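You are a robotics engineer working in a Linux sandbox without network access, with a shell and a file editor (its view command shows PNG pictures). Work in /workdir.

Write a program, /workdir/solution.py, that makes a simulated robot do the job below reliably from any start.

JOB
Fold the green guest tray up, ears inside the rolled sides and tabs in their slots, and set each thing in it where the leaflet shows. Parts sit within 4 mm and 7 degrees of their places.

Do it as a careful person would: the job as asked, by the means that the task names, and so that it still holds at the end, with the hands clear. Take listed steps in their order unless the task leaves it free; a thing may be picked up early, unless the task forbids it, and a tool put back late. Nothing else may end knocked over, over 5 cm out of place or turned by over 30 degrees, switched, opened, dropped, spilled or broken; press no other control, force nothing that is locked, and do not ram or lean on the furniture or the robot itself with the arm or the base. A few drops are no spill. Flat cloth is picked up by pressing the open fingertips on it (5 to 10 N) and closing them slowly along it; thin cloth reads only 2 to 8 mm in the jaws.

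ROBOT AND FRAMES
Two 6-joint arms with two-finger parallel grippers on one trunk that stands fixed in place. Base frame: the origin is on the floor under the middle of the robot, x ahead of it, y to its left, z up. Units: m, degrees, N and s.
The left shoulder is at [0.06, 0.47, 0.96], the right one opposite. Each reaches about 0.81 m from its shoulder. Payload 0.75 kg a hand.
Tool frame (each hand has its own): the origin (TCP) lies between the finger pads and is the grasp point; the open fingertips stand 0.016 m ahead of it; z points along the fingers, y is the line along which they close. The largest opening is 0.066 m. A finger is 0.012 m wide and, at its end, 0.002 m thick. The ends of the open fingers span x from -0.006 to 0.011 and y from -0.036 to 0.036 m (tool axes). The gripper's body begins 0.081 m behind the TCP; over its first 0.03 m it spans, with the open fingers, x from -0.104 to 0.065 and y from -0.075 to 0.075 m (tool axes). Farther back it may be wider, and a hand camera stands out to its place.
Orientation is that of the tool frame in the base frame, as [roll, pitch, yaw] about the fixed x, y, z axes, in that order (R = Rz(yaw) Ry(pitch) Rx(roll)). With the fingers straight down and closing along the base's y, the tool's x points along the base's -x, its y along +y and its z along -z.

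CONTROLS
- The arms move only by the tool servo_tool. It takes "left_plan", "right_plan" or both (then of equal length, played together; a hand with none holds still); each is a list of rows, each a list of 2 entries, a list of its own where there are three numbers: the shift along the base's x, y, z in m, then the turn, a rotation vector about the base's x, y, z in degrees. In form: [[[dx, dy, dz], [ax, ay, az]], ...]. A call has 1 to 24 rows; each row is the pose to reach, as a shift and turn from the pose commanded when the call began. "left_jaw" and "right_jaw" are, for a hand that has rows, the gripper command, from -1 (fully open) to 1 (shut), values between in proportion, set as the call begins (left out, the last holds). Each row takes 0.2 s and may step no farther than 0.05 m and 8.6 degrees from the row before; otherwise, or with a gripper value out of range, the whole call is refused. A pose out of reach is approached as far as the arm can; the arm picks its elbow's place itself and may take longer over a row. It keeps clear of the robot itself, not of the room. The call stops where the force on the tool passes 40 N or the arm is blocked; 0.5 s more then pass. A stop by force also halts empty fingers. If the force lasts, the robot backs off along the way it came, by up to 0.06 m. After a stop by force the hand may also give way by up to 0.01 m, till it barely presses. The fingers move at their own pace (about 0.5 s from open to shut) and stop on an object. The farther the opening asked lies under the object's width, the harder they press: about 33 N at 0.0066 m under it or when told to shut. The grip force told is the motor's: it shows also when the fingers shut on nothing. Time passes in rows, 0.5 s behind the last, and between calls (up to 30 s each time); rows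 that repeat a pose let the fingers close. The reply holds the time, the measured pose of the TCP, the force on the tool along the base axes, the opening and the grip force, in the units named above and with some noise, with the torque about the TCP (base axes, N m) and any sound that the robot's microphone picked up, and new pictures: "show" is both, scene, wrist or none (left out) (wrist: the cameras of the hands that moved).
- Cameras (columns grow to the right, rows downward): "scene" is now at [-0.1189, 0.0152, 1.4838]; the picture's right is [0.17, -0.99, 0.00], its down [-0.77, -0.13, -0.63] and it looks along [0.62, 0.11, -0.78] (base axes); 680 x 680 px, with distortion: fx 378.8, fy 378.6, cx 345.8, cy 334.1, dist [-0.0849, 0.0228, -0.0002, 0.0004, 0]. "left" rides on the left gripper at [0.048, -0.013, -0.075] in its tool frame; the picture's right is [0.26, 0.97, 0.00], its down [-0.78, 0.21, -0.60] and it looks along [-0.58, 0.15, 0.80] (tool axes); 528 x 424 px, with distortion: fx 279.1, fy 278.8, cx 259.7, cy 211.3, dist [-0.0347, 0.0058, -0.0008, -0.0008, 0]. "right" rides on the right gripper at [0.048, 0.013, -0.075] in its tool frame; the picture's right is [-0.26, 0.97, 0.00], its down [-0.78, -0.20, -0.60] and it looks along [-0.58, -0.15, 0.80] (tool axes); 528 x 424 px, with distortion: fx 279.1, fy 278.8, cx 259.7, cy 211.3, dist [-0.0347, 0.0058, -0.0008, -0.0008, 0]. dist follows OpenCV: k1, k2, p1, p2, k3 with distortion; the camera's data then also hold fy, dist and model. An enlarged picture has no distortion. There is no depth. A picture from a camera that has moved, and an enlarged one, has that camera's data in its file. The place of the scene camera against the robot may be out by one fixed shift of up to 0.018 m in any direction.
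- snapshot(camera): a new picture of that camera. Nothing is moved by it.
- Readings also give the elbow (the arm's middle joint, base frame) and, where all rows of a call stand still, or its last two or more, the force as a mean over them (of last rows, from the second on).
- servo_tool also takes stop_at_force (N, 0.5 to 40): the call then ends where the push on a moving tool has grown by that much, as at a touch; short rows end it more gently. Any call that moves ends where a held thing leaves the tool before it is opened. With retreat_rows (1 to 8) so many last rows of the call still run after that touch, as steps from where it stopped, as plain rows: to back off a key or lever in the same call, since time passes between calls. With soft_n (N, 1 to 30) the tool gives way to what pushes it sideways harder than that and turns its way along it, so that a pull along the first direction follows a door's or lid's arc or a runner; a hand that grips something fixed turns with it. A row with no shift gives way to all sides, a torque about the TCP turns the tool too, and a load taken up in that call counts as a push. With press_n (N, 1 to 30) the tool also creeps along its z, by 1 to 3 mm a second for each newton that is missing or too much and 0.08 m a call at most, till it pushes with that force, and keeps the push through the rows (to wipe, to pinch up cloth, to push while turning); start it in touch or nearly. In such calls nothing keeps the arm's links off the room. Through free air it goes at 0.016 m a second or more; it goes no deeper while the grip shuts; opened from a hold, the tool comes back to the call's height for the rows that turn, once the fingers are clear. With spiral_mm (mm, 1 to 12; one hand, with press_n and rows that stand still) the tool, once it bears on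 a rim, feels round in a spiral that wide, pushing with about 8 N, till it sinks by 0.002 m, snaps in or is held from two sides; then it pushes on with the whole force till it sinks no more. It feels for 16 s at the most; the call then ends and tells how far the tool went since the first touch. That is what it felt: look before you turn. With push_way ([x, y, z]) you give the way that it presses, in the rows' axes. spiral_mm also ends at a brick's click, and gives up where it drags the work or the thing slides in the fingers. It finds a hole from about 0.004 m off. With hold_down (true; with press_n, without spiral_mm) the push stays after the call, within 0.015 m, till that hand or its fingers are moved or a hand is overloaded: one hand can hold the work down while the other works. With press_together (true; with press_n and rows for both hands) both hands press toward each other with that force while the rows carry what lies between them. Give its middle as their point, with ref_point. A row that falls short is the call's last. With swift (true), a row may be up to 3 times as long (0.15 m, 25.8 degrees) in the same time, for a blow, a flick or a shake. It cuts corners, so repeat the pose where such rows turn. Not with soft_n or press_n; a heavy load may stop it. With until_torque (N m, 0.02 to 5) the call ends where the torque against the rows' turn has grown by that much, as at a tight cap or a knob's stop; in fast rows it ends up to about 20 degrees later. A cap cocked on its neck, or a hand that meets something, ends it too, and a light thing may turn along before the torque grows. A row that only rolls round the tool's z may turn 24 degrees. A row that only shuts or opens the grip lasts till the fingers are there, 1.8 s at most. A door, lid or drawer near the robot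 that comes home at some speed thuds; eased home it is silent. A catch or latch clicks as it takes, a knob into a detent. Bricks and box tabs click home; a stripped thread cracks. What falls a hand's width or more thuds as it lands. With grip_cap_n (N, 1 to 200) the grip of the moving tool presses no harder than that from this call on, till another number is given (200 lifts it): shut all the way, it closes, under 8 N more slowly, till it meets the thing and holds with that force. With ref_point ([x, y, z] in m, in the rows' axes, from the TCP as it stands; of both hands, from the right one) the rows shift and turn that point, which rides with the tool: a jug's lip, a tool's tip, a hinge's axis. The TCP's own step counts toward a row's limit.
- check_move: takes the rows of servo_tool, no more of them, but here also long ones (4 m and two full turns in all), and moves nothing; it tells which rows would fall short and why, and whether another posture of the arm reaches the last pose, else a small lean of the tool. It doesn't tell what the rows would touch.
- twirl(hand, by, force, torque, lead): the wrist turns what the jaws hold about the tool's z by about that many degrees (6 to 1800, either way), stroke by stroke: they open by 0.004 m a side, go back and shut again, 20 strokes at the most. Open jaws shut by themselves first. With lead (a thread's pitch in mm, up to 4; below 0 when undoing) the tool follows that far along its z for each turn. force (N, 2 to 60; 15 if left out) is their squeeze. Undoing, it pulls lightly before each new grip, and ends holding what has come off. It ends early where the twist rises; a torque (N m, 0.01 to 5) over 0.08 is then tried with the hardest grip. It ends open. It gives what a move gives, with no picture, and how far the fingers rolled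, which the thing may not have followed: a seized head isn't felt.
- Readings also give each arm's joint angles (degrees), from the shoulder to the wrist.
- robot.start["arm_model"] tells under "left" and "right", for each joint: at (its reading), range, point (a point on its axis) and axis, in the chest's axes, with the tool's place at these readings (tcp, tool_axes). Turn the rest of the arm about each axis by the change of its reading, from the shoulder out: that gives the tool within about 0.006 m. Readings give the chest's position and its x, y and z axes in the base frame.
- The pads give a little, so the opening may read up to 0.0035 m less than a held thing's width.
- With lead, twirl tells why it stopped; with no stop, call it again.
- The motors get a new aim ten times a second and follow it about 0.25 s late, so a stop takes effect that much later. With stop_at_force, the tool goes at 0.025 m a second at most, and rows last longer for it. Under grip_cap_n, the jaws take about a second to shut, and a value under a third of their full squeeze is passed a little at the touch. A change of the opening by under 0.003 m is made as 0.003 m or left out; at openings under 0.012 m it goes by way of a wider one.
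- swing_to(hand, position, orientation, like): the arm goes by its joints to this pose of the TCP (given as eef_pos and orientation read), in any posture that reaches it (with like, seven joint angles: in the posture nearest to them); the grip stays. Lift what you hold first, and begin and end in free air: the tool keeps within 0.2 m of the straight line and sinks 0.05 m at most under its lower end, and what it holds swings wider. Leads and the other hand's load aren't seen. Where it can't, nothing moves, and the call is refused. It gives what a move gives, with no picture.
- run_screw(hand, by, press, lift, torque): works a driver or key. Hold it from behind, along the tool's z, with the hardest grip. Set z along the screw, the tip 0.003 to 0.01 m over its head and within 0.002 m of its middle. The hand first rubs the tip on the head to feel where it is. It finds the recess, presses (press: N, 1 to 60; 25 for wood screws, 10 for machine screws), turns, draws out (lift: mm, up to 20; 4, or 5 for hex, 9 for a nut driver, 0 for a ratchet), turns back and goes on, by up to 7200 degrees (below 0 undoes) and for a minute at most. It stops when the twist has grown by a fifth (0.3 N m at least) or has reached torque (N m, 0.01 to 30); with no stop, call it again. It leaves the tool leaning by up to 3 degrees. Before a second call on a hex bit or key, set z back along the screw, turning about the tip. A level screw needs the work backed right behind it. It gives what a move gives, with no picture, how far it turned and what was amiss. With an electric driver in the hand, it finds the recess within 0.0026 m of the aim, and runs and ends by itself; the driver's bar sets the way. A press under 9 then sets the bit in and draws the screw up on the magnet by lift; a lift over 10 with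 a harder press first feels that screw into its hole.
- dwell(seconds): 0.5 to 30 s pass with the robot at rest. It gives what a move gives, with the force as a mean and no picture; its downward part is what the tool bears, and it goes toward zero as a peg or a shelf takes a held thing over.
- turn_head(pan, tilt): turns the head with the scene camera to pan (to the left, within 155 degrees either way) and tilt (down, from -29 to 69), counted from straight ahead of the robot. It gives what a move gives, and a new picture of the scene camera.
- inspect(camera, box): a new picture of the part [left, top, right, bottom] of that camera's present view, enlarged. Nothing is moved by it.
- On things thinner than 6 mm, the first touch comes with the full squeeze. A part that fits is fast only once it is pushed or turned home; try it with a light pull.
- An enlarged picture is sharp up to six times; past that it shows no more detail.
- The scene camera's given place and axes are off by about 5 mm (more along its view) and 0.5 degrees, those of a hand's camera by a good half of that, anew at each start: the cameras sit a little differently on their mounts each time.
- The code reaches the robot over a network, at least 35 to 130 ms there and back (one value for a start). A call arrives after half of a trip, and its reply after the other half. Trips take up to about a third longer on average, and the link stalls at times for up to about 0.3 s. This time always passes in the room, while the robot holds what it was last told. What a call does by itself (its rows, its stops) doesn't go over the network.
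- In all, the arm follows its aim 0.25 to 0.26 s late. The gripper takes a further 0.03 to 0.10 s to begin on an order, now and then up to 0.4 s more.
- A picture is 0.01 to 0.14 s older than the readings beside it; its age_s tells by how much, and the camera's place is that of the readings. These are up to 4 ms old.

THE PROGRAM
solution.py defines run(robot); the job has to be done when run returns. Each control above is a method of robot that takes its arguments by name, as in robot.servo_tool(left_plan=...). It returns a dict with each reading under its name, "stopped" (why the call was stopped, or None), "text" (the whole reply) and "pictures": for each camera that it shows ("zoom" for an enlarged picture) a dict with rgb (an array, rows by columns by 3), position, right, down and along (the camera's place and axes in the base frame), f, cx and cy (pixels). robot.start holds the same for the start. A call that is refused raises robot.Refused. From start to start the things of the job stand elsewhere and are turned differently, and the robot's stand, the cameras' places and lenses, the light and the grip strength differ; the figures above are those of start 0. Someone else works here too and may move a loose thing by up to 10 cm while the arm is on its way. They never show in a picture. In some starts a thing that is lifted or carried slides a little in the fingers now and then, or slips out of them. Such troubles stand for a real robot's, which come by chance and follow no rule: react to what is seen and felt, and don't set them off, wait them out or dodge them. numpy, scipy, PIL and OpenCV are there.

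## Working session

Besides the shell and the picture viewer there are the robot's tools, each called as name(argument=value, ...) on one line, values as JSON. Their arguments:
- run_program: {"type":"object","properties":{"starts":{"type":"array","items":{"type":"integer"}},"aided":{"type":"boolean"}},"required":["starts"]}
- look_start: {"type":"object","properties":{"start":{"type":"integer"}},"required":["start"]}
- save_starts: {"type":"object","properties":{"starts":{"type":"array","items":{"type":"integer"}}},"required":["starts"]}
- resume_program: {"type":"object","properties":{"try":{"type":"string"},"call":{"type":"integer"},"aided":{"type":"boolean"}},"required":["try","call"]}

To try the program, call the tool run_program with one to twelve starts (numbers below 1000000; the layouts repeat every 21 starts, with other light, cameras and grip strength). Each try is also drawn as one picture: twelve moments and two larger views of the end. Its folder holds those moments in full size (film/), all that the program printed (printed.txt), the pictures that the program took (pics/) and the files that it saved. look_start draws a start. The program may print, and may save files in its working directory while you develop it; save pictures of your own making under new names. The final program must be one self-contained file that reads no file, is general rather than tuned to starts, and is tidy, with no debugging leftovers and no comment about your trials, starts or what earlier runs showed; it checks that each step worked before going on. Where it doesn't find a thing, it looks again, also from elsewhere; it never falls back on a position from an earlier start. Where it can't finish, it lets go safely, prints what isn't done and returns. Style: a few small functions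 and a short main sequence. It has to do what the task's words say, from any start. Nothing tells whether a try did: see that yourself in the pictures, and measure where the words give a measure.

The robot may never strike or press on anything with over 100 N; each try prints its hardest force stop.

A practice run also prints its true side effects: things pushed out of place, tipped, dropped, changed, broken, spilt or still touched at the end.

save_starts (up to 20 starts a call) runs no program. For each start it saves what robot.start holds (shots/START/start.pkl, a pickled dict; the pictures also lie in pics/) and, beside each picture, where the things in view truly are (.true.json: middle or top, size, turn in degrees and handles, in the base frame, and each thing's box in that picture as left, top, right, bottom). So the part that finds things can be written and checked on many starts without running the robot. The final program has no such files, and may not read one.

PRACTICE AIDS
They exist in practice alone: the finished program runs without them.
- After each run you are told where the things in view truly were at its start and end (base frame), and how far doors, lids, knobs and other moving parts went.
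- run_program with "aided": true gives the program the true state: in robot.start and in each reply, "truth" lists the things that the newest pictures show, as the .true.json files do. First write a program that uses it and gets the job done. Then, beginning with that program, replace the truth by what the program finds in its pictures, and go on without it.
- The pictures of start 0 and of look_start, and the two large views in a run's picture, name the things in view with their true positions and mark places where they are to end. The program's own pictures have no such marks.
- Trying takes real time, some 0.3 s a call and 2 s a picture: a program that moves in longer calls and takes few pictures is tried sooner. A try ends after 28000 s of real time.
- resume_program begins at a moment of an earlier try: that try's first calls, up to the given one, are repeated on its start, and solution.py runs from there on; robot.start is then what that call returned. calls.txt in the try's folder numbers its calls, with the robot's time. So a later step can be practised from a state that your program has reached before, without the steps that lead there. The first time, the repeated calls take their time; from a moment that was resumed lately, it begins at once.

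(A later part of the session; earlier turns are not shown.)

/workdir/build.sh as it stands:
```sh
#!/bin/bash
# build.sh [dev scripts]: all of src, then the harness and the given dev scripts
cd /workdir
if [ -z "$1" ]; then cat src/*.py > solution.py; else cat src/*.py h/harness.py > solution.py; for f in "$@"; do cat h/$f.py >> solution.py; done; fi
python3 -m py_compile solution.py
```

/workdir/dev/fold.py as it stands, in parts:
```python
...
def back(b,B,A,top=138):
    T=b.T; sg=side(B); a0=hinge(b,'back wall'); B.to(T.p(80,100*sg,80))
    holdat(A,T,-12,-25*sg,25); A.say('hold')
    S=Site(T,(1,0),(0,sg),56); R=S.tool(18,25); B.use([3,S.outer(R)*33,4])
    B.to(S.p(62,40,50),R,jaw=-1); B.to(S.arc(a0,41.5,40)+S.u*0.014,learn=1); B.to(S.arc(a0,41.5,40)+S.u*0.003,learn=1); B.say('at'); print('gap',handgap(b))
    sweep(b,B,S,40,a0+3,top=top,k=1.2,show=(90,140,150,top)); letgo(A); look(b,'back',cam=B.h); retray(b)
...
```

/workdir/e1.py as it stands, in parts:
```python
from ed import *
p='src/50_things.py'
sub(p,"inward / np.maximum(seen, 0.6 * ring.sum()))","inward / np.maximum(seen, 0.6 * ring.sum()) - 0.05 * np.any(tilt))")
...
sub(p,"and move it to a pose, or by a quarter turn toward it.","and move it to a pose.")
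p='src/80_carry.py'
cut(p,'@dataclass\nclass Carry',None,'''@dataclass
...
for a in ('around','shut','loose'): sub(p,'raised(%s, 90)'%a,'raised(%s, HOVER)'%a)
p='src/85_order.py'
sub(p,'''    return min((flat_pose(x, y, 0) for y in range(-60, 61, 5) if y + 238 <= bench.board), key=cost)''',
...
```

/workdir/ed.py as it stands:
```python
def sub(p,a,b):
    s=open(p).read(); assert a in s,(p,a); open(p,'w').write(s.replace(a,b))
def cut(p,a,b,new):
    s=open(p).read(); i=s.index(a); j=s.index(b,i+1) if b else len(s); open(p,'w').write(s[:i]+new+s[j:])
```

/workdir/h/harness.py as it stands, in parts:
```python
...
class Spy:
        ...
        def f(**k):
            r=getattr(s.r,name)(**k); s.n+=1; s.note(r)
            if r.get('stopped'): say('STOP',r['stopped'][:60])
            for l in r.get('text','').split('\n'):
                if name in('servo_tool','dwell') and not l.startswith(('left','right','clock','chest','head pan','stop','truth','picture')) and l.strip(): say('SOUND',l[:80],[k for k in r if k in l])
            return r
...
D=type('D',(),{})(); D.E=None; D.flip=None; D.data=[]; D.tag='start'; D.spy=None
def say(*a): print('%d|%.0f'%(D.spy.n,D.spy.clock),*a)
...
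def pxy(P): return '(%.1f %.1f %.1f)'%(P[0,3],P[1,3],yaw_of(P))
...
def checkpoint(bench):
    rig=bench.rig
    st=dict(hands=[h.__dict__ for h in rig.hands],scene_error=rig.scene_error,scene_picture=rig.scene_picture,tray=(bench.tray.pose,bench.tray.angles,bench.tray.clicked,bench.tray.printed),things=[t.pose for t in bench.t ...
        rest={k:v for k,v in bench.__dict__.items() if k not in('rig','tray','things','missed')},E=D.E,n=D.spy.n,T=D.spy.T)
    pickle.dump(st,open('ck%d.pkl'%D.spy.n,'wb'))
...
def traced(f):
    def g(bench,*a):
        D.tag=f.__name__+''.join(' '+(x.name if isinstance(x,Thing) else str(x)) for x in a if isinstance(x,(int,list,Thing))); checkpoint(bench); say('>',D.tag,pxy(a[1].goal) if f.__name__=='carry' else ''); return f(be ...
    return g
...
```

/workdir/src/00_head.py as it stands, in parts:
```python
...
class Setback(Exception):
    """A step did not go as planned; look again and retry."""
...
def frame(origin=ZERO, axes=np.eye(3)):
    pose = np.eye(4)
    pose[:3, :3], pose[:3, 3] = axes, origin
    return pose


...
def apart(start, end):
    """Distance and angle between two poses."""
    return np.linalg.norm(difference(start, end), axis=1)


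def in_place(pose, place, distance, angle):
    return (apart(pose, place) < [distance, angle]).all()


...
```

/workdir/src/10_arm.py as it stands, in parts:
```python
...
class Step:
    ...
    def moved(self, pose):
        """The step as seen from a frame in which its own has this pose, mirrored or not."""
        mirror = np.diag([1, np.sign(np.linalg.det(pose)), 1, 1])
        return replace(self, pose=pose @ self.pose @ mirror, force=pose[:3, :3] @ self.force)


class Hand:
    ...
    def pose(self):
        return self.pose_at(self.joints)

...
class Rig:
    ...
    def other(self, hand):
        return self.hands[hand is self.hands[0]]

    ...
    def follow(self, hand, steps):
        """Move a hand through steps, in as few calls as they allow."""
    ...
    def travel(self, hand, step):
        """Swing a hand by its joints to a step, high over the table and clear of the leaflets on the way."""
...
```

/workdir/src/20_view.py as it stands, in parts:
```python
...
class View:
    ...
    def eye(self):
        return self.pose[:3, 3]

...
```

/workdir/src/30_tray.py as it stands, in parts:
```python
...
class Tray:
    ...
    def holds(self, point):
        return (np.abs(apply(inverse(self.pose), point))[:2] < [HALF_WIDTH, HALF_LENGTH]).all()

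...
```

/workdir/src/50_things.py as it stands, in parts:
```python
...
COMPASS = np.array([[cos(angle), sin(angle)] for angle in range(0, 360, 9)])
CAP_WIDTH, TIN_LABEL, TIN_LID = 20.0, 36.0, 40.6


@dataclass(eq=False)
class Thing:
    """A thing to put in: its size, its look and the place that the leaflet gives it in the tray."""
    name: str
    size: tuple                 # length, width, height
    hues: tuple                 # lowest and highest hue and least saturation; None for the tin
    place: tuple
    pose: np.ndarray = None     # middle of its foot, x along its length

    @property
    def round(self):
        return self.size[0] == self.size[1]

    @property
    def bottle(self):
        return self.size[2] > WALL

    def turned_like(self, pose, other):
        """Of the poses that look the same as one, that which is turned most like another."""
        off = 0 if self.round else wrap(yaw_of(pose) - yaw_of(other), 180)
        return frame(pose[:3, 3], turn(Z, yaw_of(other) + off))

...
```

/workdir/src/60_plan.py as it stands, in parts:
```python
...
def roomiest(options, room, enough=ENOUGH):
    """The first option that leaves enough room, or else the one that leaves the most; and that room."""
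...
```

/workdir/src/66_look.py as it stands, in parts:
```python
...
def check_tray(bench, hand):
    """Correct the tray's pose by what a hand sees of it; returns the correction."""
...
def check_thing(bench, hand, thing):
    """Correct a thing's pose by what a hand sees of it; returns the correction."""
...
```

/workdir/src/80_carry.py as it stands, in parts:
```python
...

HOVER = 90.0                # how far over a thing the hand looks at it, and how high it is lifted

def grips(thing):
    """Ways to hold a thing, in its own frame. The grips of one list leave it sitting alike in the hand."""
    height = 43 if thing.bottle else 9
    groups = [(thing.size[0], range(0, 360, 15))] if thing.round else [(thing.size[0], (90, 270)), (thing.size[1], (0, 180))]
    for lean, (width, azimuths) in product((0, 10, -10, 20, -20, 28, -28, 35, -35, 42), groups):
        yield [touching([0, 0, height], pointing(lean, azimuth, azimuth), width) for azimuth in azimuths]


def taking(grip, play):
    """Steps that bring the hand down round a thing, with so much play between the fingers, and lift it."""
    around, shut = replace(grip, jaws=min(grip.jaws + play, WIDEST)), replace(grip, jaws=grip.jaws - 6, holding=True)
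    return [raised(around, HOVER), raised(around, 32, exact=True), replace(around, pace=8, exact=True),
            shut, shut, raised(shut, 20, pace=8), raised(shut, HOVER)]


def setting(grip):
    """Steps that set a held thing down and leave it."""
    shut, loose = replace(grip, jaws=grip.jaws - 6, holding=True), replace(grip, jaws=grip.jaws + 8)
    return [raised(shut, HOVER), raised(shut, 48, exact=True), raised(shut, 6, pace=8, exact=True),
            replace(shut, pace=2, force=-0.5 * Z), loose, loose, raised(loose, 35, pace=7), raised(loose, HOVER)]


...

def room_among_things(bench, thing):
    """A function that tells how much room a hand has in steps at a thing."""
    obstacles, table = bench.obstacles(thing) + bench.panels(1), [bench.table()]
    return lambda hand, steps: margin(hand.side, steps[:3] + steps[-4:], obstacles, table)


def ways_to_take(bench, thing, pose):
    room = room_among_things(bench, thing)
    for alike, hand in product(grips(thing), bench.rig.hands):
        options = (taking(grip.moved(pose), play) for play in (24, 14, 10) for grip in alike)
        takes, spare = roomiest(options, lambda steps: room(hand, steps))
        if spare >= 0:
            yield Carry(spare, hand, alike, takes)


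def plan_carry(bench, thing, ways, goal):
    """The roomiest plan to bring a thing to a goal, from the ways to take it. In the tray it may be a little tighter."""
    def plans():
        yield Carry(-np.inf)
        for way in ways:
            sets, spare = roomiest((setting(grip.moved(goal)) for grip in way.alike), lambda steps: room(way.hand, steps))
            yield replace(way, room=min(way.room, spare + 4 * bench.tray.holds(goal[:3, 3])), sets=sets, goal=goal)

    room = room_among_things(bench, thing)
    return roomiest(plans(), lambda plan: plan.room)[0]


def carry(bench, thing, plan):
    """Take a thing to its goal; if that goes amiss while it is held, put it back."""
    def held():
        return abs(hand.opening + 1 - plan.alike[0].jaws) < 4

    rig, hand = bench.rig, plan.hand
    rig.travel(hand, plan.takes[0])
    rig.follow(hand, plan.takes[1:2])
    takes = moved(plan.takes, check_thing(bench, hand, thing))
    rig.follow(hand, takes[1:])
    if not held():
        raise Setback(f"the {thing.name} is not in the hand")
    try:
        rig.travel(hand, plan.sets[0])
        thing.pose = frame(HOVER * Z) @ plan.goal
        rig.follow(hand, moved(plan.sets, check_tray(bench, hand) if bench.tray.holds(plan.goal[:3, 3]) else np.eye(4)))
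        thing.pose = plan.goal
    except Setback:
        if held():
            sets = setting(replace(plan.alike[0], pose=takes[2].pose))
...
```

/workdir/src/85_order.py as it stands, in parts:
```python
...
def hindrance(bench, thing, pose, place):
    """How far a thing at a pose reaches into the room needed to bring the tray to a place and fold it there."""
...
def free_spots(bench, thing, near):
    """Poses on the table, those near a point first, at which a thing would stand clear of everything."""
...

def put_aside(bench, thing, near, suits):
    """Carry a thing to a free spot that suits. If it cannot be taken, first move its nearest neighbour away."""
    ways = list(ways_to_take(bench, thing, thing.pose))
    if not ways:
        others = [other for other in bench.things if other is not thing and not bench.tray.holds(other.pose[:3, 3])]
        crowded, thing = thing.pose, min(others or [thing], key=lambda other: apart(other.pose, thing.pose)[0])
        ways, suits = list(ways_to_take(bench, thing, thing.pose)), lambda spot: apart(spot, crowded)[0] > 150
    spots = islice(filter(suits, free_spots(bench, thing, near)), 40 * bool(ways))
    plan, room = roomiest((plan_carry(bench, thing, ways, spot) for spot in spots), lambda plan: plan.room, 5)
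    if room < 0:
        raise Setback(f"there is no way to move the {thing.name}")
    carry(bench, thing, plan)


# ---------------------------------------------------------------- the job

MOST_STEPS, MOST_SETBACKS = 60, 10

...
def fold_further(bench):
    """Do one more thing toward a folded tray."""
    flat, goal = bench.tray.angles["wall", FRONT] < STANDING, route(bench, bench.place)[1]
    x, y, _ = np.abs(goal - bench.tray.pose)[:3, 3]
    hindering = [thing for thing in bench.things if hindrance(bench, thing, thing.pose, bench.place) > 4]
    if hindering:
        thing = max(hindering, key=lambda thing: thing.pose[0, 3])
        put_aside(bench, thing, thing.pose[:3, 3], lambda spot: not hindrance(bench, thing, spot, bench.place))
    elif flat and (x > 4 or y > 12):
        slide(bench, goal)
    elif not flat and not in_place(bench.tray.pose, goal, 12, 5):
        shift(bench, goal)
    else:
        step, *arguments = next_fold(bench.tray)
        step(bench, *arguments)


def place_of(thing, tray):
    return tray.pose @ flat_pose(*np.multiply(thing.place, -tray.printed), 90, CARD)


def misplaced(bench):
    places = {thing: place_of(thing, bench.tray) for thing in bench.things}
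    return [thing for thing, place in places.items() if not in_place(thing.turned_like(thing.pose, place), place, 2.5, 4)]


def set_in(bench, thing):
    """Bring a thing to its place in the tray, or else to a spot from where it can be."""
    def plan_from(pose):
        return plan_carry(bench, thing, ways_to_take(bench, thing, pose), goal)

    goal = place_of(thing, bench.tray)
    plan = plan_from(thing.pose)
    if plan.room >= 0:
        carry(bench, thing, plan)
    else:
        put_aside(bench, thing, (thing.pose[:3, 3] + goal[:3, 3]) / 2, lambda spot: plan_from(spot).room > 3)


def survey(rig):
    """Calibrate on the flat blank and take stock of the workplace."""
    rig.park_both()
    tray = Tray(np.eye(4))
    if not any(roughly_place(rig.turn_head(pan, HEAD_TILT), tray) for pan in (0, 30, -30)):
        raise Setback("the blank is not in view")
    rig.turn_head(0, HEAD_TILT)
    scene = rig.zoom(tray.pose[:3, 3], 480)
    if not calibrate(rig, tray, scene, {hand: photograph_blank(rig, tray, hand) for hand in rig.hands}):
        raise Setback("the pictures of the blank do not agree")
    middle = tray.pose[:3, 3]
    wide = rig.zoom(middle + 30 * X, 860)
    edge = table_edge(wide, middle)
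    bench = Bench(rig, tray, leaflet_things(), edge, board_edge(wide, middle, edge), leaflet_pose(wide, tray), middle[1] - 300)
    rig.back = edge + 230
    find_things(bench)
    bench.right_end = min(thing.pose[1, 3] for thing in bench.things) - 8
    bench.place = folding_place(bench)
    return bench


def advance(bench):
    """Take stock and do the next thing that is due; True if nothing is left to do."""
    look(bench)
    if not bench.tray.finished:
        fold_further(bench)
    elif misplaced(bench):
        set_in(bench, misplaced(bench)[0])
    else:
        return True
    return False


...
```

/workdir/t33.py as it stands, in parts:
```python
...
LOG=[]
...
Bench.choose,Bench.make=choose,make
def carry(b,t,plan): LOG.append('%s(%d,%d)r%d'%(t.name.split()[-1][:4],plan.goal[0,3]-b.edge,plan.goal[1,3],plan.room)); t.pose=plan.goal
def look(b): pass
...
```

```bash
cd /workdir && python3 - <<'E'
from ed import *
sub('src/50_things.py',"20.0, 36.0, 40.6","20.0, 36.0, 41.0")
cut('src/80_carry.py',"@dataclass\nclass Carry","def room_among_things",'''@dataclass
class Carry:
    """A hand, its grips on a thing, those chosen to take it and to set it down, and the room that they leave."""
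    room: float
    thing: Thing
    hand: Hand = None
    alike: list = None
    takes: list = None
    sets: list = None
    goal: np.ndarray = None


''')
cut('src/80_carry.py',"def ways_to_take",None,'''def ways_to_take(bench, thing, pose):
    room = room_among_things(bench, thing)
    for alike, hand in product(grips(thing), bench.rig.hands):
        options = (taking(grip.moved(pose), play) for play in (24, 14, 10) for grip in alike)
        takes, spare = roomiest(options, lambda steps: room(hand, steps))
        if spare >= (TIGHT if bench.tray.holds(pose[:3, 3]) else 0):
            yield Carry(spare, thing, hand, alike, takes)


def plan_carry(bench, thing, ways, goal):
    """The roomiest plan to bring a thing to a goal, from the ways to take it."""
    def plans():
        yield Carry(-np.inf, thing)
        for way in ways:
            sets, spare = roomiest((setting(grip.moved(goal)) for grip in way.alike), lambda steps: room(way.hand, steps))
            yield replace(way, room=min(way.room, spare), sets=sets, goal=goal)

    room = room_among_things(bench, thing)
    return roomiest(plans(), lambda plan: plan.room, 5)[0]


def carry(bench, plan):
    """Take a thing to its goal; if that goes amiss while it is held, put it back."""
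    def held():
        return abs(hand.opening + 1 - plan.alike[0].jaws) < 4

    rig, hand, thing = bench.rig, plan.hand, plan.thing
    if plan.room < TIGHT:
        raise Setback(f"there is no way to move the {thing.name}")
    far = apart(thing.pose, plan.goal)[0] > 15
    rig.travel(hand, plan.takes[0])
    rig.follow(hand, plan.takes[1:2])
    correction = check_thing(bench, hand, thing)
    takes = moved(plan.takes, correction)
    rig.follow(hand, takes[1:])
    if not held():
        raise Setback(f"the {thing.name} is not in the hand")
    try:
        if far:
            rig.travel(hand, plan.sets[0])
            thing.pose = frame(HOVER * Z) @ plan.goal
            correction = check_tray(bench, hand) if bench.tray.holds(plan.goal[:3, 3]) else np.eye(4)
        rig.follow(hand, moved(plan.sets, correction))
        thing.pose = plan.goal
    except Setback:
        if held():
            sets = setting(replace(plan.alike[0], pose=takes[2].pose))
            rig.travel(hand, sets[0])
            rig.follow(hand, sets)
        raise


''')
sub('src/80_carry.py',"HOVER = 90.0                # how far over a thing the hand looks at it, and how high it is lifted","HOVER = 90.0                # how high a thing is lifted\nTIGHT = -4.0                # the least room for the fingers, whose model is somewhat too large")
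cut('src/85_order.py',"def put_aside","# ---------------------------------------------------------------- the job",'''def plan_aside(bench, thing, near, suits):
    """A plan to carry a thing to a free spot that suits, or its nearest neighbour away if it cannot be taken."""
    ways = list(ways_to_take(bench, thing, thing.pose))
    if not ways:
        crowded = thing.pose
        thing = min((other for other in bench.things if other is not thing), key=lambda other: apart(other.pose, crowded)[0])
        ways, suits = list(ways_to_take(bench, thing, thing.pose)), lambda spot: apart(spot, crowded)[0] > 150
    spots = islice(filter(suits, free_spots(bench, thing, near)), 40 * bool(ways))
    plans = (plan_carry(bench, thing, ways, spot) for spot in spots)
    return roomiest(plans, lambda plan: plan.room, 5)[0] or Carry(-np.inf, thing)


''')
sub('src/85_order.py',"        put_aside(bench, thing, thing.pose[:3, 3], lambda spot: not hindrance(bench, thing, spot, bench.place))","        carry(bench, plan_aside(bench, thing, thing.pose[:3, 3], lambda spot: not hindrance(bench, thing, spot, bench.place)))")
cut('src/85_order.py',"def misplaced","def survey",'''def misplaced(bench):
    places = {thing: place_of(thing, bench.tray) for thing in bench.things}
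    return [thing for thing, place in places.items() if not in_place(thing.turned_like(thing.pose, place), place, thing.leeway, 4)]


def set_in(bench, thing):
    """Bring a thing to its place in the tray, or first to a spot from where there is more room to do so."""
    def plan_from(pose):
        return plan_carry(bench, thing, ways_to_take(bench, thing, pose), goal)

    goal = place_of(thing, bench.tray)
    plan = plan_from(thing.pose)
    if plan.room < 1:
        detour = plan_aside(bench, thing, (thing.pose[:3, 3] + goal[:3, 3]) / 2, lambda spot: plan_from(spot).room > 3)
        plan = detour if detour.room > min(plan.room, 0) else plan
    carry(bench, plan)


def fill_further(bench):
    """Do one more thing toward a full tray. A thing that has been in its place, or adjusted, is given more leeway."""
    wrong = misplaced(bench)
    for thing in bench.things:
        if thing not in wrong or thing is wrong[0] and bench.tray.holds(thing.pose[:3, 3]):
            thing.leeway = min(thing.leeway + 0.4, 3.0)
    set_in(bench, wrong[0])


''')
sub('src/85_order.py',"        set_in(bench, misplaced(bench)[0])","        fill_further(bench)")
sub('src/85_order.py',"MOST_STEPS, MOST_SETBACKS = 60, 10","MOST_STEPS, MOST_SETBACKS = 70, 20")
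sub('src/50_things.py',"    pose: np.ndarray = None     # middle of its foot, x along its length\n","    pose: np.ndarray = None     # middle of its foot, x along its length\n    leeway: float = 2.1         # how far from its place it may be seen to stand\n")
sub('h/harness.py',"""+''.join(' '+(x.name if isinstance(x,Thing) else str(x)) for x in a if isinstance(x,(int,list,Thing))); checkpoint(bench); say('>',D.tag,pxy(a[1].goal) if f.__name__=='carry' else '')""","""+''.join(' '+(x.thing.name if isinstance(x,Carry) else str(x)) for x in a if isinstance(x,(int,list,Carry))); checkpoint(bench); say('>',D.tag,'%s r%.0f %s'%(pxy(a[0].goal),a[0].room,a[0].hand.name[0]) if f.__name__=='carry' and a[0].hand else '')""")
sub('t33.py',"def carry(b,t,plan): LOG","def carry(b,plan): t=plan.thing; LOG")
E
time python3 t33.py "range(20)" fill
```

```text
0 e350 y20 mout(220,-200)r8 tin(92,-35)r5 loti(94,20)r2 mout(94,75)r6 box(40,-22)r8 soap(40,62)r7 7s
1 e350 y60 tin(140,387)r8 box(160,-163)r8 tin(92,5)r5 loti(94,60)r8 mout(94,115)r2 box(40,18)r7 soap(40,102)r8 5s
2 e350 y0 tin(92,-55)r6 loti(94,0)r8 mout(94,55)r7 box(40,-42)r8 soap(40,42)r8 2s
3 e350 y0 mout(230,-190)r8 tin(92,-55)r6 loti(94,0)r8 mout(94,55)r7 box(170,-110)r6 box(40,-42)r5 soap(40,42)r8 7s
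4 e300 y80 mout(210,-146)r8 box(80,-156)r8 tin(111,25)r5 loti(113,80)r7 mout(113,135)r3 box(59,38)r7 soap(59,122)r8 8s
5 e300 y-25 soap(50,218)r8 tin(111,-80)r6 loti(113,-25)r8 mout(113,30)r8 box(59,-67)r8 soap(59,17)r8 3s
6 e250 y-20 tin(138,-75)r5 loti(140,-20)r8 mout(140,35)r8 box(86,-62)r8 soap(86,22)r8 3s
7 e350 y-60 soap(90,181)r8 tin(92,-115)r2 loti(94,-60)r6 mout(94,-5)r8 box(40,-102)r8 soap(40,-18)r2 6s
8 e300 y-15 tin(111,-70)r5 loti(113,-15)r7 mout(113,40)r8 box(59,-57)r8 soap(59,27)r3 7s
9 e300 y40 loti(100,318)r8 mout(200,-202)r8 tin(111,-15)r5 loti(113,40)r8 mout(113,95)r6 box(59,-2)r8 soap(190,208)r6 soap(59,82)r8 8s
10 e350 y25 tin(92,-30)r6 loti(94,25)r5 mout(94,80)r6 box(40,-17)r8 soap(40,67)r1 6s
11 e250 y90 mout(210,-169)r8 box(60,-149)r8 tin(138,35)r5 loti(140,90)r8 mout(140,145)r4 box(86,48)r7 soap(86,132)r8 8s
12 e350 y30 tin(92,-25)r7 loti(94,30)r6 mout(94,85)r6 box(40,-12)r8 soap(40,72)r8 2s
13 e300 y40 mout(200,-203)r8 tin(60,94)r5 loti(60,39)r8 mout(61,-15)r8 box(200,47)r0 box(112,82)r3 soap(115,-1)r7 273s
14 e350 y-30 tin(92,-85)r4 loti(94,-30)r8 mout(94,25)r8 box(40,-72)r8 soap(40,12)r8 3s
15 e300 y-30 tin(111,-85)r3 loti(113,-30)r8 mout(113,25)r8 box(59,-72)r8 soap(59,12)r8 11s
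16 e300 y5 box(100,-234)r8 tin(111,-50)r4 loti(113,5)r6 mout(113,60)r7 box(59,-37)r8 soap(59,47)r8 15s
17 e300 y80 box(60,-161)r7 tin(111,25)r5 loti(113,80)r8 mout(113,135)r3 box(59,38)r7 soap(59,122)r8 8s
18 e350 y-30 tin(200,79)r2 tin(92,-85)r4 loti(94,-30)r8 mout(94,25)r8 box(160,-191)r6 box(40,-72)r8 soap(40,12)r8 130s
19 e300 y-80 tin(116,-133)r1 loti(115,-78)r8 mout(113,-23)r8 box(64,-123)r8 soap(59,-39)r7 6s
real	5m9.643s
user	8m39.149s
sys	0m0.234s
```

```bash
cd /workdir && python3 - <<'E'
from ed import *
sub('src/85_order.py',"    return roomiest(plans, lambda plan: plan.room, 5)[0] or Carry(-np.inf, thing)","    enough = min(max((way.room for way in ways), default=0), 5)\n    return roomiest(plans, lambda plan: plan.room, enough)[0] or Carry(-np.inf, thing)")
E
./build.sh watch quiet
```

```text
(no output)
```

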